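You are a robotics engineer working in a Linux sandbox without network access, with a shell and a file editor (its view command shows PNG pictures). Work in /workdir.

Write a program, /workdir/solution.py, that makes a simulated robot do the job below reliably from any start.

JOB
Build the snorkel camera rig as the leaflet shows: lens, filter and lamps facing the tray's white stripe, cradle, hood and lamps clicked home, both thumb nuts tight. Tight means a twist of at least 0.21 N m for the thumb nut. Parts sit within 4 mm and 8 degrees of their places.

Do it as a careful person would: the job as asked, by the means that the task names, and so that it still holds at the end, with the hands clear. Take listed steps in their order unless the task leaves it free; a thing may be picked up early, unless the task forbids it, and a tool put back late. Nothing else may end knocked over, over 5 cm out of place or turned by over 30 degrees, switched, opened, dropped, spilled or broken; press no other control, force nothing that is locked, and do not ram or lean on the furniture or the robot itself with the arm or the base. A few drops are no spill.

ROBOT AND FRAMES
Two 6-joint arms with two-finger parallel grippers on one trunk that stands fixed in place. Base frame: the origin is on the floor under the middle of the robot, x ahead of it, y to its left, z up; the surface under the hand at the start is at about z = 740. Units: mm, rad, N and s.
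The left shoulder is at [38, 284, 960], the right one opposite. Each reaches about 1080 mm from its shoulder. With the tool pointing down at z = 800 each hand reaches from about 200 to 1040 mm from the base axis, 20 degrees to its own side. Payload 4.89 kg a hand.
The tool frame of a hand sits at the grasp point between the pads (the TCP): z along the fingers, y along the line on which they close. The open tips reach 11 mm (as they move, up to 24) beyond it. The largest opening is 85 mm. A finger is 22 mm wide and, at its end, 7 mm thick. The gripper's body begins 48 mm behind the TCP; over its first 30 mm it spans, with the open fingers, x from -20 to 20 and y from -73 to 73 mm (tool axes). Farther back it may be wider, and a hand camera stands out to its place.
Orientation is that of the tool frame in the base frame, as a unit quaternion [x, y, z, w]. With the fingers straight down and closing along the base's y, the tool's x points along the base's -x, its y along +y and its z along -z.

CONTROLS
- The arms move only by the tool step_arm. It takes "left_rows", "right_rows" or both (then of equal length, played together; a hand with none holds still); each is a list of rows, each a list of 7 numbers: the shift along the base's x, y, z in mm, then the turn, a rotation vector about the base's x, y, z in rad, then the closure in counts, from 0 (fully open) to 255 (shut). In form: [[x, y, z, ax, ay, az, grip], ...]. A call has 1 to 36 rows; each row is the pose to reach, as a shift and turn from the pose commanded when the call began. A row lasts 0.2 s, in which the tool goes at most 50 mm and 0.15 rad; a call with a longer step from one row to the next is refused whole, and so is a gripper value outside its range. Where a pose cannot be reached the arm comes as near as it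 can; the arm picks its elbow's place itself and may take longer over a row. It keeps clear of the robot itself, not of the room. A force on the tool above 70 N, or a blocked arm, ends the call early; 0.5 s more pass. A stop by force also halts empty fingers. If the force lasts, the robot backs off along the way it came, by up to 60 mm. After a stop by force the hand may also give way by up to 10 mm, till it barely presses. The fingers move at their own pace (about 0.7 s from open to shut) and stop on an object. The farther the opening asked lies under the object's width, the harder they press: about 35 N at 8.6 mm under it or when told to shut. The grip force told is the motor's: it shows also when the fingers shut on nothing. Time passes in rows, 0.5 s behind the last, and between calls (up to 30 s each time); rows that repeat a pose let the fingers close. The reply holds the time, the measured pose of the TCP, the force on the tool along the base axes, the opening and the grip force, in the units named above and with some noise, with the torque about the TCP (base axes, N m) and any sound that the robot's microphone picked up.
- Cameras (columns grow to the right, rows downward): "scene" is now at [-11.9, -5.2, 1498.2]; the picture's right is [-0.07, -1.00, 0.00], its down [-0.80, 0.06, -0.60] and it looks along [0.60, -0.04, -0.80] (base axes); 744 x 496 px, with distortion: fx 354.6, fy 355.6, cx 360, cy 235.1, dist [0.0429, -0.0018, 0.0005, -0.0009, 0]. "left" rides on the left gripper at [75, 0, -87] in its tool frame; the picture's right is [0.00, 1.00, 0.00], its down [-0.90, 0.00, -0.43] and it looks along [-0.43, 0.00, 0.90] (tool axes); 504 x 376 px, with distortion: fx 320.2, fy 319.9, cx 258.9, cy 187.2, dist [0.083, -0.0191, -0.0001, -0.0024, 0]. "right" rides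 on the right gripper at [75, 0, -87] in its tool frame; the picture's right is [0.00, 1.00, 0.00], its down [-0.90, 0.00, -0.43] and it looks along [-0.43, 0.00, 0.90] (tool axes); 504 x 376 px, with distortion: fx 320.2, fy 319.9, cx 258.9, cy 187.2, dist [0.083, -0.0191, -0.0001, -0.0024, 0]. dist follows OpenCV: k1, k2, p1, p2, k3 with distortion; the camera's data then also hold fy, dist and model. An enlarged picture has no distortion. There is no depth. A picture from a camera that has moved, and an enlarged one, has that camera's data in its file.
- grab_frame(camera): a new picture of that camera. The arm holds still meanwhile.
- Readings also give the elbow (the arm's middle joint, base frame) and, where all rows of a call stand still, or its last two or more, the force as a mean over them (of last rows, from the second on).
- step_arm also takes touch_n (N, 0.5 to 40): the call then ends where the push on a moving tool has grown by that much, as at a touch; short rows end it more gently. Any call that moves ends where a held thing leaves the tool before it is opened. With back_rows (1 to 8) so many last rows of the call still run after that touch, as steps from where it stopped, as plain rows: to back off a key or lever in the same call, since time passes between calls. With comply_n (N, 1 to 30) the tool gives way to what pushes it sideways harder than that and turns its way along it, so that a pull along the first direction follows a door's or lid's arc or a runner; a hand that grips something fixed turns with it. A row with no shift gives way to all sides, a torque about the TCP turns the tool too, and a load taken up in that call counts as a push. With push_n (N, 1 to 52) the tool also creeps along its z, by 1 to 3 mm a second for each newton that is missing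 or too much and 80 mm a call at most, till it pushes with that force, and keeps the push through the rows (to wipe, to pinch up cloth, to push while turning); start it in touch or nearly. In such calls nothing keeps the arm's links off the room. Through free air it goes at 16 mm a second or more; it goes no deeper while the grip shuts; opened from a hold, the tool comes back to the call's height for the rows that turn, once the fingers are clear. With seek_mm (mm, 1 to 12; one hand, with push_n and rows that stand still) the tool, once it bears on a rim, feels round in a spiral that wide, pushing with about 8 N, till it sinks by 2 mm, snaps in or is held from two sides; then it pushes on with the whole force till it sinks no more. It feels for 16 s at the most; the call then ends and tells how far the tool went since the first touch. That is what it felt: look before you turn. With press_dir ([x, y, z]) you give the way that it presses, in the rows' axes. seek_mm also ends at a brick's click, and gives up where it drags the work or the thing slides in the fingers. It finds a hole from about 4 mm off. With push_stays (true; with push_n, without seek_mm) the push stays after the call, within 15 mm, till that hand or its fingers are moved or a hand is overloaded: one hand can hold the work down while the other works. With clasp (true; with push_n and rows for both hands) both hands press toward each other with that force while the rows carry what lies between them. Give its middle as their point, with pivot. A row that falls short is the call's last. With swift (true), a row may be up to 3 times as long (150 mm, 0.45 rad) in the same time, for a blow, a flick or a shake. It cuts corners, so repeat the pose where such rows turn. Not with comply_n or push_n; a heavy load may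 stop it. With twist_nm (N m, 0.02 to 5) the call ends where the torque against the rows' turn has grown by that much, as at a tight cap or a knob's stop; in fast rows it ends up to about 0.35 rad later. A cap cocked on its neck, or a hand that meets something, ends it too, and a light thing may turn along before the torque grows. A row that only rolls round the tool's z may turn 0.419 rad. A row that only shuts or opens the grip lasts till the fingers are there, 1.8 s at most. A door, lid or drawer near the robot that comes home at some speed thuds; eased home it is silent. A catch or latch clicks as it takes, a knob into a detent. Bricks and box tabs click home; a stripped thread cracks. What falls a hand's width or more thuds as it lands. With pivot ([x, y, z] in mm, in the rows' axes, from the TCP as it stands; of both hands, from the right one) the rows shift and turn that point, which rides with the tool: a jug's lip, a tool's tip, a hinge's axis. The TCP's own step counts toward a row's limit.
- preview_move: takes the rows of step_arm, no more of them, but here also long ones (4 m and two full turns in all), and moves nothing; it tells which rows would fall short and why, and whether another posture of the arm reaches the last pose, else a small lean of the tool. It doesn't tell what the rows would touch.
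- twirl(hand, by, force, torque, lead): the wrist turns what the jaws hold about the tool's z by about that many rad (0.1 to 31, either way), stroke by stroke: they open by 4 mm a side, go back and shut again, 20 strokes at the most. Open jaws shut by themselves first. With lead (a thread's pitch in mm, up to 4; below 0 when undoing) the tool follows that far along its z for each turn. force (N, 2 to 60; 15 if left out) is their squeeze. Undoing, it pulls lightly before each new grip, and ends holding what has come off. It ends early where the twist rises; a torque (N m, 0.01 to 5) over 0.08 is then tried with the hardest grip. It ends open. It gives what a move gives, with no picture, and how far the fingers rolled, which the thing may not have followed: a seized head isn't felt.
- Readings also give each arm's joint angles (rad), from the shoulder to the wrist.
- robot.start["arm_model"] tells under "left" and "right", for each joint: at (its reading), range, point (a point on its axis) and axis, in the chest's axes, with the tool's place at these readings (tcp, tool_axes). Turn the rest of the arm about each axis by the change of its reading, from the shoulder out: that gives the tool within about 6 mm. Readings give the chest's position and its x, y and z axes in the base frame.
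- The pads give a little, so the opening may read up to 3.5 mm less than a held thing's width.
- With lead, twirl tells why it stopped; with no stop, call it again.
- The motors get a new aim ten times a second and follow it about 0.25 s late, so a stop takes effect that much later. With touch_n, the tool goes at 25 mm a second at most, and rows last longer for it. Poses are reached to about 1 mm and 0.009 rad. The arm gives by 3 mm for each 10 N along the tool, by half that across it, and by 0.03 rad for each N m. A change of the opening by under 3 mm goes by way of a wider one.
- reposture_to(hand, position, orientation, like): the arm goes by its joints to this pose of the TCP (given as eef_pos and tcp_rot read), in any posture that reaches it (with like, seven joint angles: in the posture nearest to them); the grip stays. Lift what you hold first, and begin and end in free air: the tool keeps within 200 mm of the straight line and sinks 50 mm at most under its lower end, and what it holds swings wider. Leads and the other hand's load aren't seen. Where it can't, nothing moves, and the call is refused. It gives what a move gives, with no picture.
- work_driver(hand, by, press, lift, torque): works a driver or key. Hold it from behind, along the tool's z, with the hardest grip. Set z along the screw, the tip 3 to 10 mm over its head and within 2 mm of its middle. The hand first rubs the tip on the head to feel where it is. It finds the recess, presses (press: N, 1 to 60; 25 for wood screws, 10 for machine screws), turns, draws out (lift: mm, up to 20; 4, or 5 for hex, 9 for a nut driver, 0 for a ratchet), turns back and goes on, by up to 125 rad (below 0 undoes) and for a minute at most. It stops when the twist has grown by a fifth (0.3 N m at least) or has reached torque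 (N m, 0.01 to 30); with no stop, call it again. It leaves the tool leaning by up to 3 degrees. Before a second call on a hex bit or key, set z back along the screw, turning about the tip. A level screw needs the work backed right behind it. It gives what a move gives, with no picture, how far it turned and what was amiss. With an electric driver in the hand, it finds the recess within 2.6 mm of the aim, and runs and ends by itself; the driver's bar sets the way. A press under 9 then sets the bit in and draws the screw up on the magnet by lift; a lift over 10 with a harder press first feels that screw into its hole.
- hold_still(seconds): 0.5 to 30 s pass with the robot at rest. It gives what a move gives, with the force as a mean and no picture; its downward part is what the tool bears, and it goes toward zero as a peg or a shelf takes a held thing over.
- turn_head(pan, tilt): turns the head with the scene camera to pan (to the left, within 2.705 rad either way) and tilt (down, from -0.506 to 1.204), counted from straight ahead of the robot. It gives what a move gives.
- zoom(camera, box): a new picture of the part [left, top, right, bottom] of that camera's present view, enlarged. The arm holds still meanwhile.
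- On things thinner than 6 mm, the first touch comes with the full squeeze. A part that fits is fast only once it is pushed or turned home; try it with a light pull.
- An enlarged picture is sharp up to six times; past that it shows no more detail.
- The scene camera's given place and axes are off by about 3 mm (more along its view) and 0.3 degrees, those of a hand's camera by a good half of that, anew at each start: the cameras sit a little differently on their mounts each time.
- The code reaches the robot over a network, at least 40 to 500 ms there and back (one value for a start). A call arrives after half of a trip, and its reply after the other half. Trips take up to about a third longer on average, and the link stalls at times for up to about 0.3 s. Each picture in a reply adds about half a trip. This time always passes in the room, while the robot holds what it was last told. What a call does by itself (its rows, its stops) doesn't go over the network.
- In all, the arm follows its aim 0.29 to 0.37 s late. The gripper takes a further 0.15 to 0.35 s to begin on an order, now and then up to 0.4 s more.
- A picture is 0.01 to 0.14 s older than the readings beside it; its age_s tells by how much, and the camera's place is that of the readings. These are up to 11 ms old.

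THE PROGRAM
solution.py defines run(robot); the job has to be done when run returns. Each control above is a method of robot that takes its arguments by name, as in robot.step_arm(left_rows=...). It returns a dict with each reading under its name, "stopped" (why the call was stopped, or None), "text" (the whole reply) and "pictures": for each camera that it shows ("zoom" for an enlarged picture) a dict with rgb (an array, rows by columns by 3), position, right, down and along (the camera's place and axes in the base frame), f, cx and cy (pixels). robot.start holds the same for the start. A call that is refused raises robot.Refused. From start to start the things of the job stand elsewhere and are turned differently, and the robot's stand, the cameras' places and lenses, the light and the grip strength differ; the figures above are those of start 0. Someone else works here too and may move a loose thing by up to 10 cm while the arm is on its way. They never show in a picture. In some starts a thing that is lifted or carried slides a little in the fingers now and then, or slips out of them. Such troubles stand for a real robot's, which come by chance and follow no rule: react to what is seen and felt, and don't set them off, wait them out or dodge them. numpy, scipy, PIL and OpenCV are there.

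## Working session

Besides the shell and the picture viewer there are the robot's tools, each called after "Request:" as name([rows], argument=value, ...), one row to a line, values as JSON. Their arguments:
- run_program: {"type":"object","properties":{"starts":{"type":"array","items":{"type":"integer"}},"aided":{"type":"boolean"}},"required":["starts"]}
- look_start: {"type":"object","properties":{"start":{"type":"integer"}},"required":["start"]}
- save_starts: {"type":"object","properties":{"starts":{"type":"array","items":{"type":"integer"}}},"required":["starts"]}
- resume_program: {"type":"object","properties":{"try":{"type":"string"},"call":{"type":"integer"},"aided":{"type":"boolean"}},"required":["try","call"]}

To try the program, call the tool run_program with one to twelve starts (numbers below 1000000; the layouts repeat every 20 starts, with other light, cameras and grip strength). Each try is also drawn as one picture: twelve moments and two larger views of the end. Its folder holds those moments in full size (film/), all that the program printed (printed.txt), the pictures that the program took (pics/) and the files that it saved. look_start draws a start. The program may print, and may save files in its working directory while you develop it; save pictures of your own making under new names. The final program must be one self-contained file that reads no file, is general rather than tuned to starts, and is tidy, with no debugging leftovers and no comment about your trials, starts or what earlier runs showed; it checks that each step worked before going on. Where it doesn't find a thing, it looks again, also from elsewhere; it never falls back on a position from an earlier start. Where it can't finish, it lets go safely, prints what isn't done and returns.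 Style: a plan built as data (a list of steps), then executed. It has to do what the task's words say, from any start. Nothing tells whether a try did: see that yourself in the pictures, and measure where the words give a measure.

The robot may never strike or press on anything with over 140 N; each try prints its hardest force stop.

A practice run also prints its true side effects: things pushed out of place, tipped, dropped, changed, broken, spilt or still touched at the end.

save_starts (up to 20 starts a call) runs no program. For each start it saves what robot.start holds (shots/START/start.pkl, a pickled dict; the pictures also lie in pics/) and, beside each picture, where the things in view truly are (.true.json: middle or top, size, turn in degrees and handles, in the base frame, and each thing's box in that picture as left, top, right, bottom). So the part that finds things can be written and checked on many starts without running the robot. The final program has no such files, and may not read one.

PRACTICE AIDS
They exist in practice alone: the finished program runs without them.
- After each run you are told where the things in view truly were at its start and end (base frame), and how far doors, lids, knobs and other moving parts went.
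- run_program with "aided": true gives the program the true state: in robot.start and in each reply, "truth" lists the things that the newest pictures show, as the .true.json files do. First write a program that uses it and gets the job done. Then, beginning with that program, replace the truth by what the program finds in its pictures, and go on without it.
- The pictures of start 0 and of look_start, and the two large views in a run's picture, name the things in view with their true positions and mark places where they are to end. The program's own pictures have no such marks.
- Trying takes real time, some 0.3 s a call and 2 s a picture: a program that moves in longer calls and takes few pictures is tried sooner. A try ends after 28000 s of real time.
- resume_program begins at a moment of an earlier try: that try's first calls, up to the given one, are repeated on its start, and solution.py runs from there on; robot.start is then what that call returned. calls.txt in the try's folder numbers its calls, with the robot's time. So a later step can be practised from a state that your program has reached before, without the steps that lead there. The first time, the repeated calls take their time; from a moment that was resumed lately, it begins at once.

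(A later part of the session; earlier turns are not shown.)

```bash
cd /workdir && cat src/40_world.py src/41_grasps.py src/50_hand.py
```

```text
# ----------------------------------------------------------------------------
# What is known of the table, and the room that it leaves to the arms
# ----------------------------------------------------------------------------

CLEAR = 15.0    # least gap to any thing on the way
SAG = 10.0      # more room under a load, which may slide down in the fingers
CRUISE = 85.0   # least height over the table on the way


@dataclass(eq=False)
class Thing:
    kind: str
    local: np.ndarray = None    # its pose in its carrier's frame; None while it is not found
    carrier: object = None      # the stand, the tray or a hand; None for the table
    doubt: float = 3.0          # how much extra room it is given
    studied: bool = False       # whether a close look has told which way it faces
    upset: bool = False         # whether it lies otherwise than upright on the table or in its slot
    leads: tuple = ()           # points round which to look for it, while it is in question how it lies

    @property
    def shape(self):
        return SHAPES[self.kind]

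    @property
    def place(self):
        if self.carrier is None:
            return self.local
        return None if self.carrier.place is None else self.carrier.place @ self.local

    def put(self, place, carrier=None):
        self.carrier, self.local = carrier, place if carrier is None else inverse(carrier.place) @ place

    def question(self):
        if self.place is not None:
            self.leads += (apply(self.place, self.shape.middle),)


class World:
    def __init__(self):
        self.level = 740.0
        self.caution = 1.0      # the share of each thing's doubt that is kept clear
        self.outline = ConvexHull(grid((450, 800), (-450, 450))).equations
        self.leaflet, self.tray, self.stand = Thing("leaflet", doubt=4), Thing("tray"), Thing("stand", doubt=0)
        loose = ["hood", "cradle", "camera"] + [kind for kind in ("lamp", "float", "grip", "weight", "nut") for _ in range(2)]
        self.things = [self.leaflet, self.tray, Thing("bar"), self.stand, *map(Thing, loose),
                       *[Thing(kind, slot, self.stand, 0) for kind, slot in SLOTS.items()]]

    def known(self, *but):
        return [thing for thing in self.things if thing.place is not None and thing not in but]

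    def carried_by(self, carrier):
        return [thing for thing in self.things if thing.carrier is carrier]

    def loose(self, kind):
        return [thing for thing in self.things if thing.kind == kind and thing.carrier is not self.tray]

    def whole(self, thing):
        """The shape of a thing with all that it carries."""
        extra = [solid.moved(part.local) for part in self.carried_by(thing) for solid in part.shape.solids]
        return Shape(*thing.shape.solids, *extra) if extra else thing.shape

    def inland(self, points):
        """How far inside the table's edge these points lie."""
        return -(points[:, :2] @ self.outline[:, :2].T + self.outline[:, 2]).max(1)

    def free_spots(self, part, count):
        """Places where a part can be set down, those in easy reach of both hands first."""
        spots = grid(np.arange(380, 800, 30.0), np.arange(-390, 391, 30.0), [self.level])
        taken = np.vstack([apply(thing.place, thing.shape.cloud)[:, :2] for thing in self.known(part)])
        free = np.minimum(cKDTree(taken).query(spots[:, :2])[0], self.inland(spots)) - part.shape.radius
        cost = np.where(free > 25, norm(spots[:, :2] - (540, 0)) - 3 * free.clip(0, 80), np.inf)
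        chosen = []
        while len(chosen) < count and cost.min() < np.inf:
            chosen.append(spots[cost.argmin()])
            cost[norm(spots - chosen[-1]) < 70] = np.inf
        return chosen


def glide(side, A, B, step=45.0, turn=0.14):
    """Poses from A (left out) to B along a straight line, turning the way that the wrist allows."""
    first, last = Posture(side, A), Posture(side, B)
    roughly = last.roll + last.swing - first.roll - first.swing
    spin = roughly + wrap(np.arctan2(*B[1::-1, 1]) - np.arctan2(*A[1::-1, 1]) - roughly)
    rest = turn_between(A, pose(turn=-spin * Z) @ B)
    count = int(max(norm(B[:3, 3] - A[:3, 3]) / step, np.hypot(abs(spin) + abs(rest[2]), norm(rest[:2])) / turn)) + 1
    poses = []
    for share in np.arange(1, count + 1) / count:
        T = pose(turn=share * spin * Z) @ pose(turn=share * rest) @ A
        T[:3, 3] = A[:3, 3] + share * (B[:3, 3] - A[:3, 3])
        poses.append(T)
    return poses


class Space:
    """Tells where one hand can be, with the thing that it holds, if any, as (shape, pose in the tool frame)."""

    def __init__(self, side, world, *but):
        self.side, self.level = side, world.level
        things = world.known(*but)
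        self.points = np.vstack([np.zeros((0, 3))] + [apply(thing.place, thing.shape.cloud) for thing in things])
        self.doubt = world.caution * np.repeat([thing.doubt for thing in things], [len(thing.shape.cloud) for thing in things])

    def gap(self, shape, T):
        local = apply(inverse(T), self.points)
        near = ((local > shape.low - 45) & (local < shape.high + 45)).all(1)
        return (shape.distance(local[near]) - self.doubt[near]).min(initial=30)

    def room(self, T, opening, load=None):
        """The least gap between the hand and the things, up to 30 mm; under zero if the arm can't be there."""
        posture = Posture(self.side, T)
        if posture.spare < 0:
            return posture.spare
        gaps = [self.gap(hand_shape(round(opening)), T), apply(T, LENS_BOX.corners)[:, 2].min() - self.level - 5]
        if load:
            gaps.append(self.gap(load[0], shifted(T @ load[1], -SAG * Z)))
        for a, b, radius in posture.limbs:
            near = self.points[:, 2] > min(a[2], b[2]) - radius - 45
            out = self.points[near] - a
            out -= (out @ (b - a) / norm(b - a) ** 2).clip(0, 1)[:, None] * (b - a)
            gaps.append((norm(out) - self.doubt[near] - radius).min(initial=min(a[2], b[2]) - radius - self.level - 10))
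        return min(gaps)

    def height(self, T, opening, load=None):
        bottom = hand_shape(round(opening)).bottom(T)
        return (min(bottom, load[0].bottom(T @ load[1])) if load else bottom) - self.level

    def hover(self, T, rise, opening, load=None):
        """The lowest pose, at least that far over T, from which the hand may travel; None if there is none."""
        rise = max(rise, CRUISE - self.height(T, opening, load))
        for above in (shifted(T, (rise + more) * Z) for more in range(0, 141, 15)):
            if self.room(above, opening) < 0:
                break
            if self.room(above, opening, load) >= CLEAR:
                return above
        return None

    def effort(self, T, rise, openings, load):
        """How awkward it is to come straight down to T and to work there; infinite if it can't be done."""
        if T[2, 2] > -0.45 or self.height(T, min(openings)) < 0:
            return np.inf
        opening, room = max(openings), min(self.room(T, opening) for opening in openings)
        above = self.hover(T, rise, opening, load) if room > 0.3 else None
        if above is None:
            return np.inf
        room = min(room, *[self.room(T + share * (above - T), opening) for share in (0.15, 0.35, 0.65)])
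        spare = min(Posture(self.side, T).spare, Posture(self.side, above).spare)
        return 8 / (min(room, 25) + 3) + 25 / (spare + 10) + 0.1 * abs(Posture(self.side, T).roll) if room > 0.3 else np.inf

    def route(self, start, goal, opening, load=None):
        """The corners of a free way from start to goal."""
        ends = (start, goal)
        gap = max(min(CLEAR, *[self.room(T, opening, load) for T in ends]) - 3, 0)
        height = min(CRUISE, *[self.height(T, opening, load) for T in ends]) - 3

        def free(A, B):
            return all(self.room(T, opening, load) >= gap and self.height(T, opening, load) >= height
                       for T in glide(self.side, A, B, 25, 0.12))

        def raised(T, top, inward):
            towards = unit(np.array([60 - T[0, 3], 420 * SIDES[self.side] - T[1, 3], 0]))
            return shifted(T, max(top - T[2, 3], 0) * Z + inward * towards)

        if free(start, goal):
            return [goal]
        for inward, top in itertools.product((0, 50, 130, -80), self.level + np.array([200, 250, 300, 370])):
            A, B = (raised(T, top, inward) for T in ends)
            middle = (A[:3, 3] + B[:3, 3]) / 2
            detours = [[]] + [[frame(middle, *T[:3, :3].T) for T in ends]]
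            for corners in ([A, *detour, B, goal] for detour in detours):
                if all(map(free, [start] + corners, corners)):
                    return [T for before, T in zip([start] + corners, corners) if not np.allclose(before, T)]
        raise Trouble(f"the {self.side} hand has no free way")

    def vantage(self, target, distance, yaw, tilt, opening, load=None):
        """A pose from which the hand's camera faces the target, about as asked; None if there is none."""
        changes = grid(np.radians(np.arange(-180, 180, 20)), (0, -0.25, -0.5), (0, 40, 90, 160))
        for turn, dip, farther in changes[np.argsort(abs(changes) @ (1, 1.5, 0.005), kind="stable")]:
            T = tool_pose(target, yaw + turn, max(tilt + dip, -0.7))
            T = shifted(T, target - apply(T @ LENS_MOUNT, (distance + farther) * Z))
            if (Posture(self.side, T).spare > 15 and self.height(T, opening, load) >= CRUISE
                    and self.room(T, opening, load) >= 25):
                return T
        return None
# ----------------------------------------------------------------------------
# Grasps
# ----------------------------------------------------------------------------

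@dataclass(frozen=True, eq=False)
class Grasp:
    tool: np.ndarray    # the tool's pose in the part's frame
    width: float
    play: float         # least gap between each open finger and the part
    cost: float
    seats: bool         # whether the part can be seated from this grasp

    @property
    def opening(self):
        return self.width + 2 * self.play

    @property
    def parting(self):
        """The opening at which the part is let go."""
        return self.width + 8 if self.seats else self.opening + 2


def pinch(width, floor, yaws, tilts, at=(0, 0), play=3, cost=0.0, seats=True):
    """Grasps with the pads' lowest corner at the height `floor`; yaws and tilts in degrees, the best tilt first."""
    grasps = []
    for yaw, tilt in itertools.product(np.radians(yaws), np.radians(tilts)):
        side = 1 if tilt <= 0 else -1
        T = tool_pose((0, 0, 0), yaw, tilt)
        corner = (*at, floor) - pose(turn=yaw * Z)[:3, 0] * side * 11 * np.cos(tilt) * (1 - abs(tilt) / (np.pi / 4))
        T = shifted(T, corner - apply(T, (11 * side, 0, fingertip(width))))
        grasps.append(Grasp(T, width, play, cost + 2.5 * abs(tilt - np.radians(tilts[0])), seats))
    return grasps


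ACROSS_X, ACROSS_Y, TILTS = (90, -90), (0, 180), (0, 15, -15, 30, -30, -39)
GRASPS = {
    "cradle": pinch(39.6, 11.5, ACROSS_Y, TILTS),
    "camera": pinch(58.4, 20, ACROSS_X, TILTS) + pinch(30.1, 20, ACROSS_Y, TILTS, (0, 0.55), cost=1, seats=False),
    "insert": pinch(31.2, 24, ACROSS_Y, TILTS, (3, 0)),
    "hood": pinch(47.4, 28, ACROSS_Y, (0, 10, -10), (RAIL_X, 0))
    + pinch(54.8, 20, ACROSS_Y, (-30, -20), (RAIL_X, -3.6), cost=1, seats=False),
    "filter": pinch(3, 46.5, ACROSS_Y, TILTS, play=7),
    "weight": pinch(42, 1.5, (0,), (-39,)) + pinch(42, 1.5, (0,), (0, -20), seats=False),
    "grip": pinch(29, 46, (0,), (-39,)) + pinch(29, 46, (0,), (0, -20), seats=False),
    "bar": pinch(28, 1.5, (180,), (0, 12, -12), (50, 0)) + pinch(28, 1.5, (180,), (0, 12, -12), (75, 0), cost=1)
    + pinch(28, 1.5, (0,), (0, -20, -35), cost=1, seats=False),
    "float": pinch(52, 8, (0,), (0, -20, -39)),
    "nut": pinch(30, 1.5, (0,), (0,)) + pinch(30, 1.5, (0,), (-20, -39), cost=1, seats=False),
    "lamp": pinch(35.6, 24, ACROSS_X, TILTS) + pinch(46, 20, ACROSS_Y, TILTS, (0, -2), cost=1, seats=False),
}


def makeshift_grasps(kind, place):
    """Grasps across each axis of a part that lies anyhow, from all slants."""
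    shape, grasps = SHAPES[kind], []
    floor = shape.bottom(place) + min(shape.half.min() / 3, 1.2)
    spins = ALL_ROUND[:6] if SAME.get(kind) is ALL_ROUND else [0]
    aims = [(x, 0, 0) for x in (0, -60, 60, -110, 110)] if kind == "bar" else [(0, 0, 0), shape.half * (0, 0, 0.5)]
    for spin, turn, slant, aim in itertools.product(spins, CUBE_TURNS.as_rotvec(), ALL_ROUND[:6], aims):
        T = place @ pose(shape.middle + aim, spin * Z) @ pose(turn=turn) @ pose(turn=slant * Y)
        across = apply(inverse(T) @ place, shape.corners)[:, 1]
        if T[2, 2] > -0.45 or abs(T[2, 1]) > (0.6 if len(spins) == 1 else 0.14) or np.ptp(across) > 72:
            continue
        width = np.ptp(across)
        T = T @ pose((0, (across.min() + across.max()) / 2, 7 - fingertip(width)))
        T = shifted(T, max(floor - jaws(round(width)).bottom(T), 0) * way_out(T) / way_out(T)[2])
        points = apply(inverse(T) @ place, shape.cloud)
        touched = points[(abs(points[:, 0]) < 11) & (abs(points[:, 2] - fingertip(width) + 19) < 19), 1]
        if len(touched) and np.ptp(touched) > 0.75 * width:
            T = T @ pose((touched.min() + touched.max()) / 2 * Y)
            cost = norm(apply(inverse(T) @ place, shape.middle) - (fingertip(width) - 7) * Z) / 30 + 1 + T[2, 2] + 2 * abs(T[2, 1])
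            grasps.append(Grasp(inverse(place) @ T, np.ptp(touched), width - np.ptp(touched) + 3, cost, False))
    return grasps


def way_out(T):
    """The steepest way up along the pads of a tool."""
    return unit(Z - T[2, 1] * T[:3, 1])


def handiest(space, kind, place, held, rise, openings):
    """Of the part's poses that are as good as `place`, the one that a hand holding it so works at best, with the effort."""
    places = [place @ pose(turn=turn * Z) for turn in SAME.get(kind, (0,))]
    efforts = [space.effort(T @ inverse(held), rise, openings, (SHAPES[kind], held)) for T in places]
    return min(efforts), places[np.argmin(efforts)]
# ----------------------------------------------------------------------------
# The hands
# ----------------------------------------------------------------------------

class Link:
    """The robot, with its newest readings."""

    def __init__(self, robot):
        self.robot, self.readings, self.heard = robot, dict(robot.start), ""

    def call(self, control, **arguments):
        try:
            reply = getattr(self.robot, control)(**arguments)
        except self.robot.Refused as refusal:
            raise Trouble(f"{control} was refused: {refusal}") from refusal
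        self.readings.update(reply)
        self.heard += " " + str(reply.get("heard", ""))
        return reply

    def zoom(self, camera, low, high):
        """An enlarged picture of what the camera sees between these slopes (right and down over along)."""
        lens = self.robot.start["pictures"][camera]
        box = (np.array([low, high]) * lens["f"] + (lens["cx"], lens["cy"])).clip(0, lens["rgb"].shape[1::-1])
        return self.call("zoom", camera=camera, box=[round(edge) for edge in box.flat])["pictures"]["zoom"]


class Hand:
    def __init__(self, link, world, side):
        self.link, self.world, self.side = link, world, side
        self.opening = 85.0         # as last asked
        self.grasp = None
        self.mount = np.eye(4)      # the camera's true pose in the frame of its told one
        self.offset = np.zeros(3)   # from this arm's idea of the base frame to the one that both share
        self.biases = []            # of the TCP's readings, against the camera's told places
        self.slack = np.zeros(3)    # from the TCP to its commanded place: the joints move in small jumps
        self.stops = 0              # how many readings that is the mean of

    @property
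    def reading(self):
        readings = self.link.readings
        return pose(readings[self.side + "_eef_pos"], Rotation.from_quat(readings[self.side + "_tcp_rot"]).as_rotvec())

    @property
    def place(self):
        return shifted(self.reading, self.offset + (np.mean(self.biases[-8:], 0) if self.biases else 0))

    @property
    def width(self):
        return self.link.readings[self.side + "_gripper_width"]

    @property
    def held(self):
        return next(iter(self.world.carried_by(self)), None)

    @property
    def bulk(self):
        """The opening and the load, as a Space takes them."""
        return (self.width, (self.held.shape, self.held.local)) if self.held else (max(self.width, self.opening), None)

    @property
    def space(self):
        return Space(self.side, self.world, self.held)

    def follow(self, poses, **options):
        """Takes the tool through these poses; tells whether something stopped it."""
        closure = int(np.clip(round(255 * (1 - self.opening / 85)), 0, 255))
        while poses:
            here = shifted(self.place, self.slack)
            count = 36 if all(norm(turn_between(here, T)) < 2.8 for T in poses[:36]) else 18
            now, poses = poses[:count], poses[count:]
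            rows = [[*map(float, T[:3, 3] - here[:3, 3]), *map(float, turn_between(here, T)), closure] for T in now]
            stopped = self.link.call("step_arm", **{self.side + "_rows": rows}, **options)["stopped"]
            miss = (now[-1] - self.place)[:3, 3] * (1, 1, 0)
            steady = norm(rows[-1][:3]) < 60 and norm(miss) < 2.5 and "seek_mm" not in options
            self.stops = min(self.stops + 1, 4) if steady else 0
            self.slack = miss * (1 - 1 / max(self.stops, 1))
            self.check_hold()
            if stopped:
                return True
        return False

    def check_hold(self):
        part = self.held
        if part and self.width < 0.6 * self.grasp.width:
            part.put(shifted(part.place, (self.world.level - part.place[2, 3]) * Z))
            part.question()
            part.put(None)
            raise Trouble(f"the {part.kind} is no longer in the {self.side} hand")

    def move(self, goal, step=45.0, rest=0, **options):
        return self.follow(glide(self.side, self.place, goal, step) + [goal] * rest, **options)

    def go(self, goal, step=45.0):
        """A straight move through free air."""
        for _ in range(2):
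            if self.move(goal, step, rest=1):
                break
            if norm(self.place[:3, 3] - goal[:3, 3]) < 6 and norm(turn_between(self.place, goal)) < 0.05:
                return
        raise Trouble(f"the {self.side} hand did not get to its goal")

    def travel(self, goal):
        for corner in self.space.route(self.place, goal, *self.bulk):
            self.go(corner)

    def centre(self, goal, tolerance):
        """Repeats a small move until the TCP stands that near to the goal's vertical."""
        for _ in range(8):
            self.stops, self.slack = 0, np.zeros(3)
            self.follow([goal])
            if norm((self.place - goal)[:2, 3]) < tolerance:
                return

    def stay(self, rows=1, **options):
        return self.follow([shifted(self.place, self.slack)] * rows, **options)

    def grip(self, opening):
        self.opening = opening
        self.stay()

    def press(self, force, **options):
        """Pushes straight down; with seek_mm it feels round for the way in."""
        self.stay(3 if options else 10, push_n=force, press_dir=[0, 0, -1], **options)

    def tug(self):
        """Pulls up lightly; tells whether the held part is fast."""
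        return self.move(shifted(self.place, 6 * Z), 0.8, touch_n=4)

    def rise(self, by=0.0):
        """Straight up, to where the hand may travel."""
        space, goal = self.space, shifted(self.place, by * Z)
        while ((space.height(goal, *self.bulk) < CRUISE or space.room(goal, *self.bulk) < CLEAR)
               and Posture(self.side, shifted(goal, 10 * Z)).spare > 0):
            goal = shifted(goal, 10 * Z)
        if goal[2, 3] > self.place[2, 3]:
            self.go(goal, 25)

    def park(self):
        goal = tool_pose((400, 600 * SIDES[self.side], 1080), 0)
        if not np.allclose(self.place, goal, atol=np.array([0.1, 0.1, 0.1, 20])):
            self.travel(goal)

    def look(self, points=None):
        """A view from the hand's camera: all of it, or the part round these points."""
        low, high = np.array([-1.0, -1.0]), np.array([1.0, 1.0])
        if points is not None:
            local = apply(inverse(self.place @ LENS_MOUNT), points)
            slopes = (local[:, :2] / local[:, 2:].clip(1)).clip((-0.75, -0.57), (0.75, 0.57))
            half = max(*(np.ptp(slopes, axis=0) / 2 + 0.08) / (4, 3), 0.07) * np.array([4, 3])
            low, high = (slopes.min(0) + slopes.max(0)) / 2 + [-half, half]
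        view = View(self.link.zoom(self.side, low, high), self.mount)
        self.biases.append((view.told @ inverse(LENS_MOUNT) - self.reading)[:3, 3])
        view.camera = shifted(view.camera, self.offset)
        view.fixtures = [(jaws(round(self.width)), self.place)]
        return view
```

```bash
cd /workdir && cat src/60_sight.py
```

```text
# ----------------------------------------------------------------------------
# Looking
# ----------------------------------------------------------------------------

LEVEL_MOVE = np.array([1, 1, 0, 0, 0, 0.02])
SLIDE = frame((0, 0, 0), Z, X, Y)   # the pads' plane, as the xy-plane of a frame in the tool
MOUNT_DOUBT = [2, 2, 2, 0.004, 0.004, 0.004]
POSTURE_DOUBT = [0.3, 0.3, 0.3, 0.0015, 0.0015, 0.0015]    # how far an arm stands off its readings


class Sight:
    def __init__(self, link, world, hands):
        self.link, self.world, self.hands = link, world, hands
        self.scene_mount = np.eye(4)
        self.table_colour = {}

    def colours(self, camera, view, others, wholly=True):
        """The view's colours, less the pixels of the robot and of these other things."""
        view.blockers = [(thing.shape, thing.place) for thing in others]
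        uv = grid(*[np.linspace(0, n - 1, 40) for n in view.size])
        points = view.at_height(uv, self.world.level)
        bare = (self.world.inland(points) > 10) & ~view.blocked(points)
        if bare.sum() > 150 or camera not in self.table_colour:
            self.table_colour[camera] = np.median(np.log(sample(view.rgb, uv[bare] if bare.any() else uv) + 12), 0)
        colours = Colours(view, self.table_colour[camera])
        for shape, T in view.fixtures + view.blockers:
            colours.cover(shape, T, wholly)
        return colours

    def search(self, colours, thing, shape):
        """Where a thing stands, anywhere on the table in this view; None if it doesn't show."""
        if thing is self.world.leaflet:
            foot = colours.foot_of_print(self.world.level)
            facing = pose(foot, -np.pi / 2 * Z) @ pose(-shape.low[1] * Y)
            return best(colours.judge(shape, [trace(colours.view, shape, facing, 70, 0.5)]))
        turn = 0 if SAME.get(thing.kind) is ALL_ROUND else np.pi
        judged = []
        for spot in colours.spots(shape, self.world.level + shape.middle[2], 4 if turn else 8):
            T = pose((*spot[:2], self.world.level))
            if self.world.inland(T[None, :3, 3])[0] > -10:
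                judged += colours.judge(shape, colours.guesses(shape, T, max(12, 0.6 * shape.radius), turn))
        return best(judged)

    def survey(self):
        """Finds all that stands on the table with the scene camera."""
        world = self.world
        for hand in self.hands:
            hand.park()
        self.link.call("turn_head", pan=0.0, tilt=0.92)
        quarters = itertools.product([(-0.8, 0.02), (-0.02, 0.8)], [(-0.55, 0.0), (-0.04, 0.51)])
        view = View(stitch([self.link.zoom("scene", *zip(*quarter)) for quarter in quarters]), self.scene_mount)
        colours = self.colours("scene", view, [])
        for hand in self.hands:
            posture = Posture(hand.side, hand.place)
            colours.open[view.shadow(posture.shoulder + posture.limbs)] = 0
        rim = colours.rim_of_table()
        world.outline = ConvexHull(view.at_height(rim, world.level)[:, :2]).equations
        table = cv2.fillConvexPoly(np.zeros_like(colours.open), rim, 1)

        shapes = {thing: world.whole(thing) for thing in world.carried_by(None)}
        before = {thing: thing.place for thing in shapes}
        for stayed in (True, False, False):
            for thing, shape in list(shapes.items()):
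                if not stayed:
                    thing.put(self.search(colours, thing, shape))
                    thing.studied = thing.upset = False
                elif thing.place is not None and not thing.upset:
                    thing.put(best(colours.judge(shape, [thing.place])))
                if thing.place is not None:
                    colours.cover(shape, thing.place)
                    view.blockers.append((shapes.pop(thing), thing.place))
                    if thing.leads:
                        thing.question()
                if thing is world.leaflet and (thing.place is not None or not stayed):
                    colours.open &= table
        for thing, shape in shapes.items():
            thing.leads += (() if before[thing] is None else (before[thing][:3, 3],)) + tuple(colours.spots(shape, world.level + 15, 3))
        return view

    def sweep(self, thing):
        """Gives the colours of views of the hands' cameras, all over the table."""
        for hand in self.hands:
            for x, y in ((450, 130), (450, 420), (720, 420), (950, 380), (720, 130), (950, 130)):
                target = np.array([x, y * SIDES[hand.side], self.world.level])
                if self.face(hand, target, 420, Posture(hand.side, tool_pose(target, 0)).swing, -0.1):
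                    yield self.colours(hand.side, hand.look(), self.world.known(thing, *self.world.carried_by(thing)))

    def find_standing(self, thing):
        """Looks for the leaflet, the tray or the stand, if the scene camera has missed it."""
        for colours in self.sweep(thing) if thing.place is None else []:
            thing.put(self.search(colours, thing, self.world.whole(thing)))
            if thing.place is not None:
                break
        thing.leads = ()
        if thing.place is None:
            raise Trouble(f"no {thing.kind} is to be seen")

    def find_part(self, part):
        """Looks for a part that may lie anyhow: by its leads, then all over the table."""
        more = (spot for colours in self.sweep(part) for spot in colours.spots(part.shape, self.world.level + 15, 1))
        tried = []
        for lead in itertools.chain(part.leads, more):
            if self.world.inland(lead[None])[0] > -10 and all(norm(lead - other) > 50 for other in tried):
                tried.append(lead)
                if self.inspect(part, lead):
                    part.leads = ()
                    return
        raise Trouble(f"no {part.kind} is to be seen")

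    def inspect(self, part, target):
        """Looks for a part round the target, from three sides; tells whether it is there."""
        world, shape, hand = self.world, part.shape, self.nearer_hand(pose(target))
        hand.opening, swing = 85.0, Posture(hand.side, tool_pose(target, 0)).swing
        seen = [self.colours(hand.side, hand.look(), world.known(part), wholly=False) for turn in (-1.7, 0, 1.7)
                if self.face(hand, target, 230 + shape.radius, swing + turn, -0.05)]
        place = any_pose(seen, shape, world.level, [] if part.place is None else [part.place]) if len(seen) > 1 else None
        if place is None:
            return False
        if part.kind in REVERSIBLE and place[2, 2] < 0:
            place = shape.turned(place, np.pi * X)
        part.put(place)
        part.studied, part.upset = False, True
        middle = apply(place, shape.middle)
        homes = [(pose((*middle[:2], world.level), heading(place) * Z) @ pose(-shape.middle * (1, 1, 0)), None)]
        if part.kind in SLOTS and world.stand.place is not None:
            homes += [(world.stand.place @ SLOTS[part.kind] @ pose(turn=turn * Z), world.stand) for turn in (0, np.pi)]
        for home, carrier in homes:
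            if distance_moved(shape, home, place) < (5 if carrier else 3):
                part.put(home, carrier)
                part.upset = False
        return True

    def face(self, hand, target, distance, yaw, tilt=0.0):
        """Takes a hand's camera to where it faces the target; tells whether there is such a place."""
        goal = hand.space.vantage(target, distance, yaw, tilt, *hand.bulk)
        if goal is not None:
            self.make_way(hand)
            hand.travel(goal)
        return goal is not None

    def make_way(self, hand):
        for other in self.hands:
            if other is not hand:
                other.park()

    def locate(self, hand, thing, turn=0.2):
        """Finds a thing on the table in a new view of the hand's camera; gives that view."""
        view, shape = hand.look(), self.world.whole(thing)
        colours = self.colours(hand.side, view, self.world.known(thing, *self.world.carried_by(thing)))
        turn = 0 if SAME.get(thing.kind) is ALL_ROUND else turn
        place = best(colours.judge(shape, [thing.place]) + colours.judge(shape, colours.guesses(shape, thing.place, 20, turn)))
        if place is None:
            place, thing.studied = self.search(colours, thing, shape), False
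        if place is None:
            raise Trouble(f"the {thing.kind} is not where it was")
        thing.put(settle([view], shape, place, LEVEL_MOVE, (0.6, 0.35))[0])
        return view

    def locate_part(self, hand, part):
        """The same for a part, which may be in the stand."""
        view = self.locate(hand, part.carrier or part)
        if part.carrier:
            view.blockers = [(thing.shape, thing.place) for thing in self.world.known(part)]
            part.put(settle([view], part.shape, part.place, LEVEL_MOVE / 2, (1.2, 0.7, 0.4))[0], part.carrier)

    def confirm(self, hand, thing):
        """Makes sure that a thing on the table has stayed where it was located."""
        place, found = self.refit(hand.look(), thing, LEVEL_MOVE, (1.2, 0.7, 0.4))
        if found < 0.35 or distance_moved(thing.shape, place, thing.place) > 3:
            raise Trouble(f"the {thing.kind} has moved")
        thing.put(place)

    def study(self, part):
        """Looks at a part's front or back, which tells for sure which way it faces."""
        hand = self.nearer_hand(part.place)
        swing = Posture(hand.side, tool_pose(part.place[:3, 3], 0)).swing
        yaw = swing + wrap(2 * (heading(part.place) + np.pi / 2 - swing)) / 2
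        if self.face(hand, apply(part.place, part.shape.middle), 230, yaw, -0.3):
            self.locate(hand, part, np.pi)
        part.studied = True

    def nearer_hand(self, T):
        return min(self.hands, key=lambda hand: abs(T[1, 3] - 420 * SIDES[hand.side]))

    def gauge(self, hand):
        """Finds how a hand's camera sits, from its fingers and the tray seen from all round; gives the tray's pose."""
        tray, views = self.world.tray, []
        for yaw, tilt, distance in ((-1.9, 0.1, 280), (0, -0.35, 330), (1.9, 0.1, 280)):
            swing = Posture(hand.side, tool_pose(tray.place[:3, 3], 0)).swing
            if self.face(hand, tray.place[:3, 3] + 50 * Z, distance, swing + yaw, tilt):
                views.append(self.locate(hand, tray, 0.1))
        fingers, pads = hand.look(), {side: pad(hand.width, side) for side in (-1, 1)}
        fingers.fixtures = []

        def unpack(x):
            return pose(x[:3], x[3:6]), tray.place @ pose(x[6:9], x[9] * Z)

        def sightings(x):
            mount, place = unpack(x)
            return ([(view, tray.shape, inverse(view.told @ mount @ pose(*error)) @ place)
                     for view, error in zip(views, x[11:].reshape(-1, 2, 3))]
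                    + 3 * [(fingers, pads[side], inverse(LENS_MOUNT @ mount) @ pose(side * x[10] * Y)) for side in pads])

        x, found = fit(sightings, MOUNT_DOUBT + [3, 3, 2, 0.02, 0.15] + POSTURE_DOUBT * len(views), (3.5, 2.5, 1.6, 1, 0.6, 0.4, 0.3))
        if found < 0.35:
            raise Trouble(f"the views of the {hand.side} camera don't agree")
        hand.mount, place = unpack(x)
        return place

    def calibrate(self, scene):
        """Brings the three cameras and both arms into one frame."""
        world, tray = self.world, self.world.tray
        first, places = tray.place, [self.gauge(hand) for hand in self.hands]
        place = np.mean(places, 0)
        place = pose(place[:3, 3], heading(place) * Z)
        for hand, seen in zip(self.hands, places):
            hand.offset = (place - seen)[:3, 3]
        error = (place - first)[:3, 3] * (norm((place - first)[:3, 3]) < 25 or Z)
        self.scene_mount = inverse(scene.told) @ shifted(scene.camera, error)
        for thing in world.carried_by(None):
            if thing.place is not None:
                thing.put(shifted(thing.place, error))
        tray.put(place)
        world.level, tray.doubt = place[2, 3], 0

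    def refit(self, view, thing, sigma, spreads):
        """A known thing's pose as this view shows it, and the share of its edges found."""
        view.blockers = [(other.shape, other.place) for other in self.world.known(thing) if other.kind != "hood"]
        return settle([view], thing.shape, thing.place, sigma, spreads)

    def measure_tray(self, hand):
        """Finds the tray anew from above; gives the view."""
        tray = self.world.tray
        now = np.arctan2(*hand.place[1::-1, 1]) - np.pi / 2
        if not self.face(hand, tray.place[:3, 3] + 70 * Z, 310, now + wrap(2 * (heading(tray.place) + np.pi / 2 - now)) / 2):
            raise Trouble("the tray can't be looked at")
        view = hand.look()
        place, found = self.refit(view, tray, 3 * LEVEL_MOVE, (2.5, 1.6, 1.0, 0.6, 0.4))
        if found < 0.5:
            view = self.locate(hand, tray)
            place, found = self.refit(view, tray, LEVEL_MOVE, (1.0, 0.6, 0.4))
        tray.put(place)
        return view

    def aim(self, hand, holder):
        """The tray's pose as a hand sees it from over a seat, or that which the seat's holder implies; None if it has moved."""
        view, tray = hand.look(), self.world.tray
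        place, found = self.refit(view, tray, (0.6, 0.6, 0.4, 0, 0, 0.003), (1.6, 1.0, 0.6, 0.4))
        if found < 0.3:
            return None
        if holder:
            seen, found = self.refit(view, holder, (0.7, 0.7, 0, 0, 0, 0.01), (1.2, 0.8, 0.5, 0.35))
            if found > 0.4:
                return seen @ inverse(holder.local)
        return place

    def shows(self, view, part):
        place, found = self.refit(view, part, (1, 1, 1, 0, 0, 0.02), (1.6, 1.0, 0.6))
        return found > 0.3 and distance_moved(part.shape, place, part.place) < 4

    def is_seated(self, hand, part):
        """Whether a part shows at its place on the tray, from above or else from nearer by."""
        if self.shows(self.measure_tray(hand), part):
            return True
        for turn in (0, np.pi):
            yaw = heading(part.place) + np.pi / 2 + turn
            if self.face(hand, apply(part.place, part.shape.middle), 220, yaw, -0.1) and self.shows(hand.look(), part):
                return True
        return False

    def measure_hold(self, hand):
        """Finds how the held part sits between the fingers."""
        part = hand.held
        view = hand.look(apply(part.place, part.shape.corners))
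        pads = hand.place @ SLIDE
        loose, firm = (5, 5, 0.7, 0.03, 0.03, 0.15), (0.4, 0.3, 0.2, 0.005, 0.005, 0.005)
        starts = [part.place] + self.colours(hand.side, view, []).guesses(part.shape, part.place, 18, 0.6, pads)
        slipped = [settle([view], part.shape, T, loose, (1.6, 0.9, 0.5, 0.3), pads) for T in starts]
        stayed = settle([view], part.shape, part.place, firm, (0.9, 0.5, 0.3), pads)
        place, found = max([stayed] + slipped, key=lambda option: option[1] - min(0.03 * distance_moved(part.shape, option[0], part.place), 0.12))
        if found < 0.3:
            raise Trouble(f"the {part.kind} doesn't show in the {hand.side} hand")
        part.put(place, hand)
```

```bash
cd /workdir && cat src/70_work.py src/80_plan.py; cat dev/extra.py
```

```text
# ----------------------------------------------------------------------------
# Handling the parts
# ----------------------------------------------------------------------------

OVER_RIM = 18.0     # how far over its first rim a part is brought before it is lined up
BY_RELAY = 25.0     # the effort that is counted for setting a part down on the way
TIGHT = 0.3         # N m


@dataclass(frozen=True)
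class Step:
    kind: str
    seats: tuple    # in the tray's frame; every part faces the same way as the tray
    rims: tuple     # heights at which the part may catch on its way down
    finish: str     # "rest", "click" or "screw"
    holder: str = ""    # the mounted part that has the seat, if it has play on the tray
    wiggle: float = 0.0     # the turn to and fro that helps a long part's far end over a rim


@dataclass
class Choice:
    effort: float
    hand: Hand = None
    grasp: Grasp = None
    place: np.ndarray = None    # the part's pose, of those that are the same to it, that the grasp refers to


def least(choices):
    return min(choices, key=lambda choice: choice.effort, default=Choice(np.inf))


class Builder:
    def __init__(self, robot):
        self.link, self.world = Link(robot), World()
        self.hands = [Hand(self.link, self.world, side) for side in SIDES]
        self.sight = Sight(self.link, self.world, self.hands)
        self.attempts = Counter()   # how often each hand and grasp were used in vain

    # Choosing

    def reaches(self, part, place, rise=0.0, seating=False):
        """For each hand and grasp, the handiest way to work at the part when it has this pose."""
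        choices = {}
        for hand in self.hands:
            space = Space(hand.side, self.world, part)
            for grasp in GRASPS[part.kind]:
                if grasp.seats or not seating:
                    openings = (grasp.parting, grasp.width) if seating else (grasp.opening,)
                    effort, turned = handiest(space, part.kind, place, inverse(grasp.tool), rise, openings)
                    if effort < np.inf:
                        choices[hand, grasp] = Choice(effort + grasp.cost + max(self.attempts[hand, grasp] - 1, 0), hand, grasp, turned)
        return choices

    def seatings(self, part, step, seat):
        return self.reaches(part, self.world.tray.place @ pose(seat), step.rims[0] - seat[2] + OVER_RIM, True)

    @staticmethod
    def direct(picks, seatings):
        return least(replace(picks[key], effort=picks[key].effort + seatings[key].effort) for key in picks if key in seatings)

    def choose(self, step, seats):
        """Which part goes to which seat next, and how it is picked up."""
        parts = self.world.loose(step.kind)
        for part in parts:
            if part.place is None:
                self.sight.sweep(part.carrier or part)
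        picks = {part: self.reaches(part, part.place) for part in parts}
        seatings = {seat: self.seatings(parts[0], step, seat) for seat in seats}
        ways = {(part, seat): self.direct(picks[part], seatings[seat]) for part in parts for seat in seats}
        pairs = min((list(zip(order, seats)) for order in itertools.permutations(parts)),
                    key=lambda pairs: sum(min(ways[pair].effort, BY_RELAY) for pair in pairs))
        part, seat = min(pairs, key=lambda pair: ways[pair].effort)
        return part, seat, ways[part, seat], picks[part], seatings[seat]

    def stopovers(self, part):
        """Where a part can be set down: in its slot of the stand, or upright on free spots of the table."""
        if part.kind in SLOTS:
            return [] if self.world.stand.place is None else [self.world.stand.place @ SLOTS[part.kind]]
        spots = [pose(spot) for spot in self.world.free_spots(part, 5)]
        turns = [0.0] if SAME.get(part.kind) is ALL_ROUND else np.arange(8) * np.pi / 4
        return [spot @ pose(turn=turn * Z) for spot in spots for turn in turns]

    def relay(self, part, picks, seatings):
        """Moves a part to where it can be picked up for its seat."""
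        options = []
        for place in self.stopovers(part) if part.carrier is None else []:
            there = self.reaches(part, place)
            pick = self.direct(picks, there)
            options.append((pick.effort + self.direct(there, seatings).effort, pick, place))
        effort, pick, place = min(options, key=lambda option: option[0], default=(np.inf, None, None))
        if effort == np.inf:
            self.world.caution = max(self.world.caution - 1, -1)
            raise Trouble(f"there is no way to bring the {part.kind} to its seat")
        self.pick(part, pick)
        self.set_down(pick.hand, [place])

    # Picking up and setting down

    def approach(self, hand, part, goal):
        hand.move(goal, 10, touch_n=7)
        if hand.place[2, 3] > goal[2, 3] + 3:
            raise Trouble(f"the fingers met something on their way down to the {part.kind}")

    def pick(self, part, choice):
        hand, grasp = choice.hand, choice.grasp
        self.attempts[hand, grasp] += 1
        load = (part.shape, inverse(grasp.tool))
        part.put(choice.place, part.carrier)
        space = Space(hand.side, self.world, part)
        goal = part.place @ grasp.tool
        roomy = [opening for opening in grasp.opening + np.array([4, 10]) if opening <= 85 and space.room(goal, opening) > 3]
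        hand.opening = max(roomy, default=grasp.opening)
        above = space.hover(goal, 0, grasp.opening, load)
        self.sight.make_way(hand)
        hand.travel(above)
        self.sight.locate_part(hand, part)
        goal = part.place @ grasp.tool
        if (norm(part.place[:3, 3] - choice.place[:3, 3]) > 20
                or Space(hand.side, self.world, part).effort(goal, 0, [grasp.opening], load) == np.inf):
            raise Trouble(f"the {part.kind} has moved")

        depth = apply(part.place, part.shape.corners)[:, 2].max() - self.world.level - space.height(goal, hand.opening)
        hand.go(shifted(goal, (above[2, 3] - goal[2, 3]) * Z))
        self.approach(hand, part, shifted(goal, (depth + 8) * Z))
        self.sight.confirm(hand, part.carrier or part)
        goal = part.place @ grasp.tool
        self.approach(hand, part, goal)
        hand.follow([goal])
        hand.grip(0)
        if not max(grasp.width - 5, grasp.width / 2) < hand.width < grasp.width + 3:
            hand.grip(max(hand.width, grasp.width) + 8)
            raise Trouble(f"the fingers did not close on the {part.kind}")
        # The pads centre the part between them and square it up.
        off = inverse(hand.place) @ goal
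        part.put(hand.place @ pose(off[:3, 3] * (1, 0, 1), turn_between(np.eye(4), off) * Y) @ load[1], hand)
        hand.grasp = grasp
        hand.rise(30)

    def bring(self, hand, places, rise):
        """Carries the held part to a hover over the handiest of these poses, and sees how it is held; gives that pose."""
        part, space = hand.held, hand.space
        effort, place = min((handiest(space, part.kind, place, part.local, rise, [hand.grasp.parting]) for place in places),
                            key=lambda option: option[0], default=(np.inf, None))
        if effort == np.inf:
            raise Trouble(f"the {hand.side} hand can't put the {part.kind} there")
        hand.travel(space.hover(place @ inverse(part.local), rise, *hand.bulk))
        self.sight.measure_hold(hand)
        return place

    def let_go(self, hand, place, carrier=None):
        hand.held.doubt = 0 if carrier else Thing.doubt
        hand.held.put(place, carrier)
        hand.grip(hand.grasp.parting)

    def set_down(self, hand, places):
        stand = self.world.stand if hand.held.kind in SLOTS else None
        place = self.bring(hand, places, 0)
        self.link.heard = ""
        self.lower(hand, place, [stand.shape.high[2]] if stand else [])
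        self.let_go(hand, place, stand)
        hand.rise(30)

    # Seating

    def lower(self, hand, place, rims, wiggle=0.0):
        """Lowers the held part towards a pose until it bears on something other than a rim."""
        part, goal, seat = hand.held, place @ inverse(hand.held.local), place[2, 3]
        rims = [self.world.level + rim for rim in rims]
        hand.go(shifted(goal, (hand.place[2, 3] - goal[2, 3]) * Z))
        ends = [rim + above for rim in rims for above in (7, 3)] + [seat - 4]
        rubbed = np.inf
        while True:
            heights = [part.place[2, 3]]
            end = max([end for end in ends if end < heights[0] - 2.5], default=seat - 4)
            while heights[-1] > end:
                slow = any(-8 < heights[-1] - rim < 7 for rim in rims + [seat])
                heights.append(max(heights[-1] - (2 if slow else 5), end))
            turns = [sum(wiggle * np.sin(np.pi / 4 * np.clip(rim - height, 0, 8)) for rim in rims) for height in heights]
            poses = [shifted(goal, (height - seat) * Z) @ pose(turn=turn * Z) for height, turn in zip(heights, turns)]
            if not hand.follow(poses[1:], touch_n=5) and end > seat:
                continue
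            height = part.place[2, 3]
            caught = [rim for rim in rims if abs(rim - height) < 2.3]
            if "snap" in self.link.heard or height < seat + 1.5 or height > rubbed - 2:
                return
            if caught:
                rims.remove(caught[0])
                hand.press(6, seek_mm=2.5)
                if not seat + 1.5 < part.place[2, 3] < caught[0] - 2.3:
                    return
            else:
                rubbed = height
            goal = shifted(goal, (part.place - place)[:3, 3] * (1, 1, 0))

    def rest(self, hand, place):
        if 2 < hand.held.place[2, 3] - place[2, 3] < 7:
            hand.press(8)
        return abs(hand.held.place[2, 3] - place[2, 3]) < 3.2

    def click(self, hand, place):
        for force in (10, 20):
            if "snap" not in self.link.heard and hand.held.place[2, 3] < place[2, 3] + 17:
                hand.press(force)
        return "snap" in self.link.heard or (self.rest(hand, place) and hand.tug())

    def screw(self, hand, place):
        nut = hand.held
        if nut.place[2, 3] > place[2, 3] + 12:
            return False
        hand.press(4)
        on_axis = shifted(place, (nut.place[2, 3] - place[2, 3]) * Z) @ hand.grasp.tool
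        self.let_go(hand, nut.place, self.world.tray)
        hand.centre(on_axis, 0.4)
        for _ in range(7):
            stopped = self.link.call("twirl", hand=hand.side, by=22, force=15, torque=TIGHT, lead=1.0)["stopped"]
            hand.opening = max(hand.width, hand.grasp.parting)
            if stopped and "torque" in stopped:
                return True
        raise Stuck("a nut does not get tight")

    def seat(self, hand, step, seat):
        """Puts the held part on its seat and lets go."""
        part, tray, rise = hand.held, self.world.tray, step.rims[0] - seat[2] + OVER_RIM
        holder = next((thing for thing in self.world.carried_by(tray) if thing.kind == step.holder), None)
        for _ in range(3):
            local = inverse(tray.place) @ self.bring(hand, [tray.place @ pose(seat)], rise)
            seen = self.sight.aim(hand, holder)
            if seen is not None:
                self.link.heard = ""
                self.lower(hand, seen @ local, step.rims, step.wiggle)
                if getattr(self, step.finish)(hand, seen @ local):
                    if hand.held:
                        self.let_go(hand, part.place, tray)
                    part.local = local
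                    hand.rise(30)
                    return
                hand.rise(rise - part.place[2, 3] + (seen @ local)[2, 3])
            self.sight.measure_tray(hand)
        raise Trouble(f"the {part.kind} does not go onto its seat")

    # The steps

    def prepare(self):
        scene = self.sight.survey()
        for thing in (self.world.leaflet, self.world.tray):
            if thing.place is None:
                self.sight.sweep(thing)
        self.sight.calibrate(scene)

    def free_seats(self, step):
        taken = [part.local[:3, 3] for part in self.world.carried_by(self.world.tray) if part.kind == step.kind]
        return [seat for seat in step.seats if all(norm(seat - place) > 20 for place in taken)]

    def mount(self, step):
        """Mounts one part of this step."""
        for part in self.world.loose(step.kind):
            if part.kind not in SAME and part.carrier is None and part.place is not None and not part.studied:
                self.sight.study(part)
        part, seat, choice, picks, seatings = self.choose(step, self.free_seats(step))
        if choice.effort > BY_RELAY:
            self.relay(part, picks, seatings)
            return
        self.pick(part, choice)
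        self.seat(choice.hand, step, seat)
        if not self.sight.is_seated(choice.hand, part):
            part.put(None)
            raise Trouble(f"the {part.kind} doesn't show at its seat")
        self.attempts.clear()
        self.world.caution = 1.0

    def recover(self):
        """Gets the hands clear, finds everything anew and sets down what is held."""
        for hand in self.hands:
            hand.rise()
        self.sight.survey()
        if self.world.tray.place is None:
            self.sight.sweep(self.world.tray)
        for hand in self.hands:
            if hand.held:
                self.set_down(hand, self.stopovers(hand.held))
        self.sight.measure_tray(self.sight.nearer_hand(self.world.tray.place))

    def do(self, step):
        troubles = 0
        for _ in range(12):
            if not self.free_seats(step) or troubles == 5:
                break
            try:
                if troubles:
                    self.recover()
                self.mount(step)
                troubles = 0
            except Trouble as trouble:
                print(f"{step.kind}: {trouble}")
                troubles += 1
        if self.free_seats(step):
            raise Stuck(f"giving up on the {step.kind}")

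    def withdraw(self):
        for hand in self.hands:
            with suppress(Trouble):
                hand.rise()
                if hand.held:
                    self.set_down(hand, self.stopovers(hand.held))
            with suppress(Trouble):
                hand.park()
# ----------------------------------------------------------------------------
# The plan, in the leaflet's order
# ----------------------------------------------------------------------------

def on_posts(kind, height, finish="rest"):
    return Step(kind, tuple((x, 0, height) for x in both(POST_X)), tuple(rim for rim in POST_RIMS if rim > height), finish)


POST_RIMS = (POST_TOP, 136.0)   # the post's end, and the shoulder under its thread
PLAN = [
    Step("cradle", ((0, 0, DECK),), (18.6,), "click"),
    Step("camera", ((-6.5, 0, 24),), (38,), "rest"),
    Step("insert", ((32.3, 0, 24),), (38,), "rest"),
    Step("hood", ((0, 0, 24),), (66, 38), "click"),
    Step("filter", ((RAIL_X, -26.4, 29),), (72.7, 66), "rest", holder="hood"),
    on_posts("weight", DECK),
    on_posts("grip", 26),
    Step("bar", ((0, 0, 98),), POST_RIMS, "rest", wiggle=0.018),
    on_posts("float", 108),
    on_posts("nut", 136, "screw"),
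    on_posts("lamp", 155, "click"),
]


def run(robot):
    builder, left = Builder(robot), list(PLAN)
    try:
        builder.prepare()
        while left:
            builder.do(left[0])
            print("done:", left.pop(0).kind)
    except (Trouble, Stuck) as trouble:
        print(f"stopped: {trouble}. Not done: {', '.join(step.kind for step in left)}")
    finally:
        builder.withdraw()
import resource as _res, sys as _sys, pickle as _pickle, time as _time, traceback as _tb
_log = open('log.txt', 'w'); _B = []; _n = [0]; _print = print
def _say(*a): _print(*a, file=_log, flush=True)
def print(*a): _say('###', *a); _print(*a) if not str(a[0]).startswith('done') else None
def _r(v, n=1): return np.round(np.asarray(v, float), n).tolist()
_call = Link.call
def _call2(self, control, **k):
    r = _call(self, control, **k); _n[0] += 1
    if control in ('step_arm', 'twirl', 'hold_still'):
        s = k.get('hand') or ('left' if 'left_rows' in k else 'right'); h = [x for x in _B[0].hands if x.side == s][0]
        o = {a: b for a, b in k.items() if not a.endswith('rows') and a not in ('press_dir', 'hand')}
        ex = {a: b for a, b in r.items() if a in ('heard', 'fingers rolled', 'strokes') or 'first touch' in a}
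        t = _B[0].world.tray.place; part = ''
        known = ('clock', 'left', 'right', 'chest', 'head ', 'heard', 'stopped', 'the left tool went', 'the right tool went'); odd = [l for l in r['text'].split('\n') if l and not l.startswith(known)]
        if odd: _say('   ??', odd)
        if h.held and t is not None: part = '%s@%s' % (h.held.kind, _r((inverse(t) @ h.held.place)[:3, 3], 2))
        _say('  %d %.0fs %s n%d' % (_n[0], r['clock'], s[0], len(k.get(s + '_rows', []))), _r(r[s + '_eef_pos']), 'F', _r(r[s + '_ft_force'], 0), 'w', r[s + '_gripper_width'], part, o or '', 'TOUCH' if 'as much as was asked' in (r['stopped'] or '') else (r['stopped'] or '')[:200], ex or '')
    return r
Link.call = _call2
_look = Hand.look; _why = ['']
def _look2(self, points=None):
    v = _look(self, points); W = self.world
    st = [(t.kind, t.place, getattr(t.carrier, 'kind', getattr(t.carrier, 'side', None))) for t in W.things]
    _pickle.dump(dict(why=_why[0], side=self.side, rgb=v.rgb.astype(np.uint8), f=v.f, centre=v.centre, told=v.told, mount=self.mount, offset=self.offset, tool=self.place, width=self.width, things=st, level=W.level, outline=W.outline, truth=self.link.readings.get('truth')), open('v%04d.pkl' % _n[0], 'wb'))
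    _say('  %d look %s bias' % (_n[0], _why[0]), _r(self.biases[-1])); return v
Hand.look = _look2
_settle = settle; _quiet = [0]
def settle(view, shape, T, sigma, spreads, about=None):
    P, f = _settle(view, shape, T, sigma, spreads, about)
    if not _quiet[0]:
        A = T if about is None else about
        _say('     settle', [k for k, s in SHAPES.items() if s is shape], 'd', _r(A[:3, :3].T @ (P - T)[:3, 3], 2), _r(A[:3, :3].T @ turn_between(T, P), 3), 'share %.2f' % f, 's', sigma[0])
    return P, f
def _wrap(cls, name, quiet=0):
    f = getattr(cls, name)
    def g(self, *a, **k):
        d = [getattr(x, 'kind', getattr(x, 'side', '')) for x in a if isinstance(x, (Thing, Hand, Step))]
        _why[0] = name; _quiet[0] += quiet
        if cls is not Colours: _say('>', name, *d, '[%dMB cpu %.0f]' % (_res.getrusage(0).ru_maxrss/1024, _time.process_time()), *['%s tilt %.0f effort %.1f' % (x.hand.side, np.degrees(np.arcsin(x.grasp.tool[2, 0])), x.effort) for x in a if isinstance(x, Choice)])
        try: r = f(self, *a, **k)
        finally: _quiet[0] -= quiet
        if name == 'survey': _say('   ', [(t.kind, None if t.place is None else _r([*t.place[:3, 3], np.degrees(heading(t.place))], 0)) for t in self.world.things])
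        if name == 'calibrate': _say('   ', [_r(h.offset, 2) + _r(h.mount[:3, 3], 2) + _r(turn_between(np.eye(4), h.mount), 4) for h in self.hands], _r(self.world.tray.place[:3, 3], 2))
        if name == 'locate': _say('    at', _r([*a[1].place[:3, 3], np.degrees(heading(a[1].place))]))
        return r
    setattr(cls, name, g)
for _m in 'survey sweep locate study calibrate measure_tray aim is_seated measure_hold confirm'.split(): _wrap(Sight, _m)
for _m in 'pick relay set_down seat recover withdraw'.split(): _wrap(Builder, _m)
_wrap(Colours, 'judge', 1)
_init = Builder.__init__
def _init2(self, robot): _init(self, robot); _B.append(self)
Builder.__init__ = _init2
_run = run
def run(robot):
    t = _time.time()
    try: _run(robot)
    except BaseException: _say(_tb.format_exc()); raise
    finally: _say('real %.0f s' % (_time.time() - t))
```

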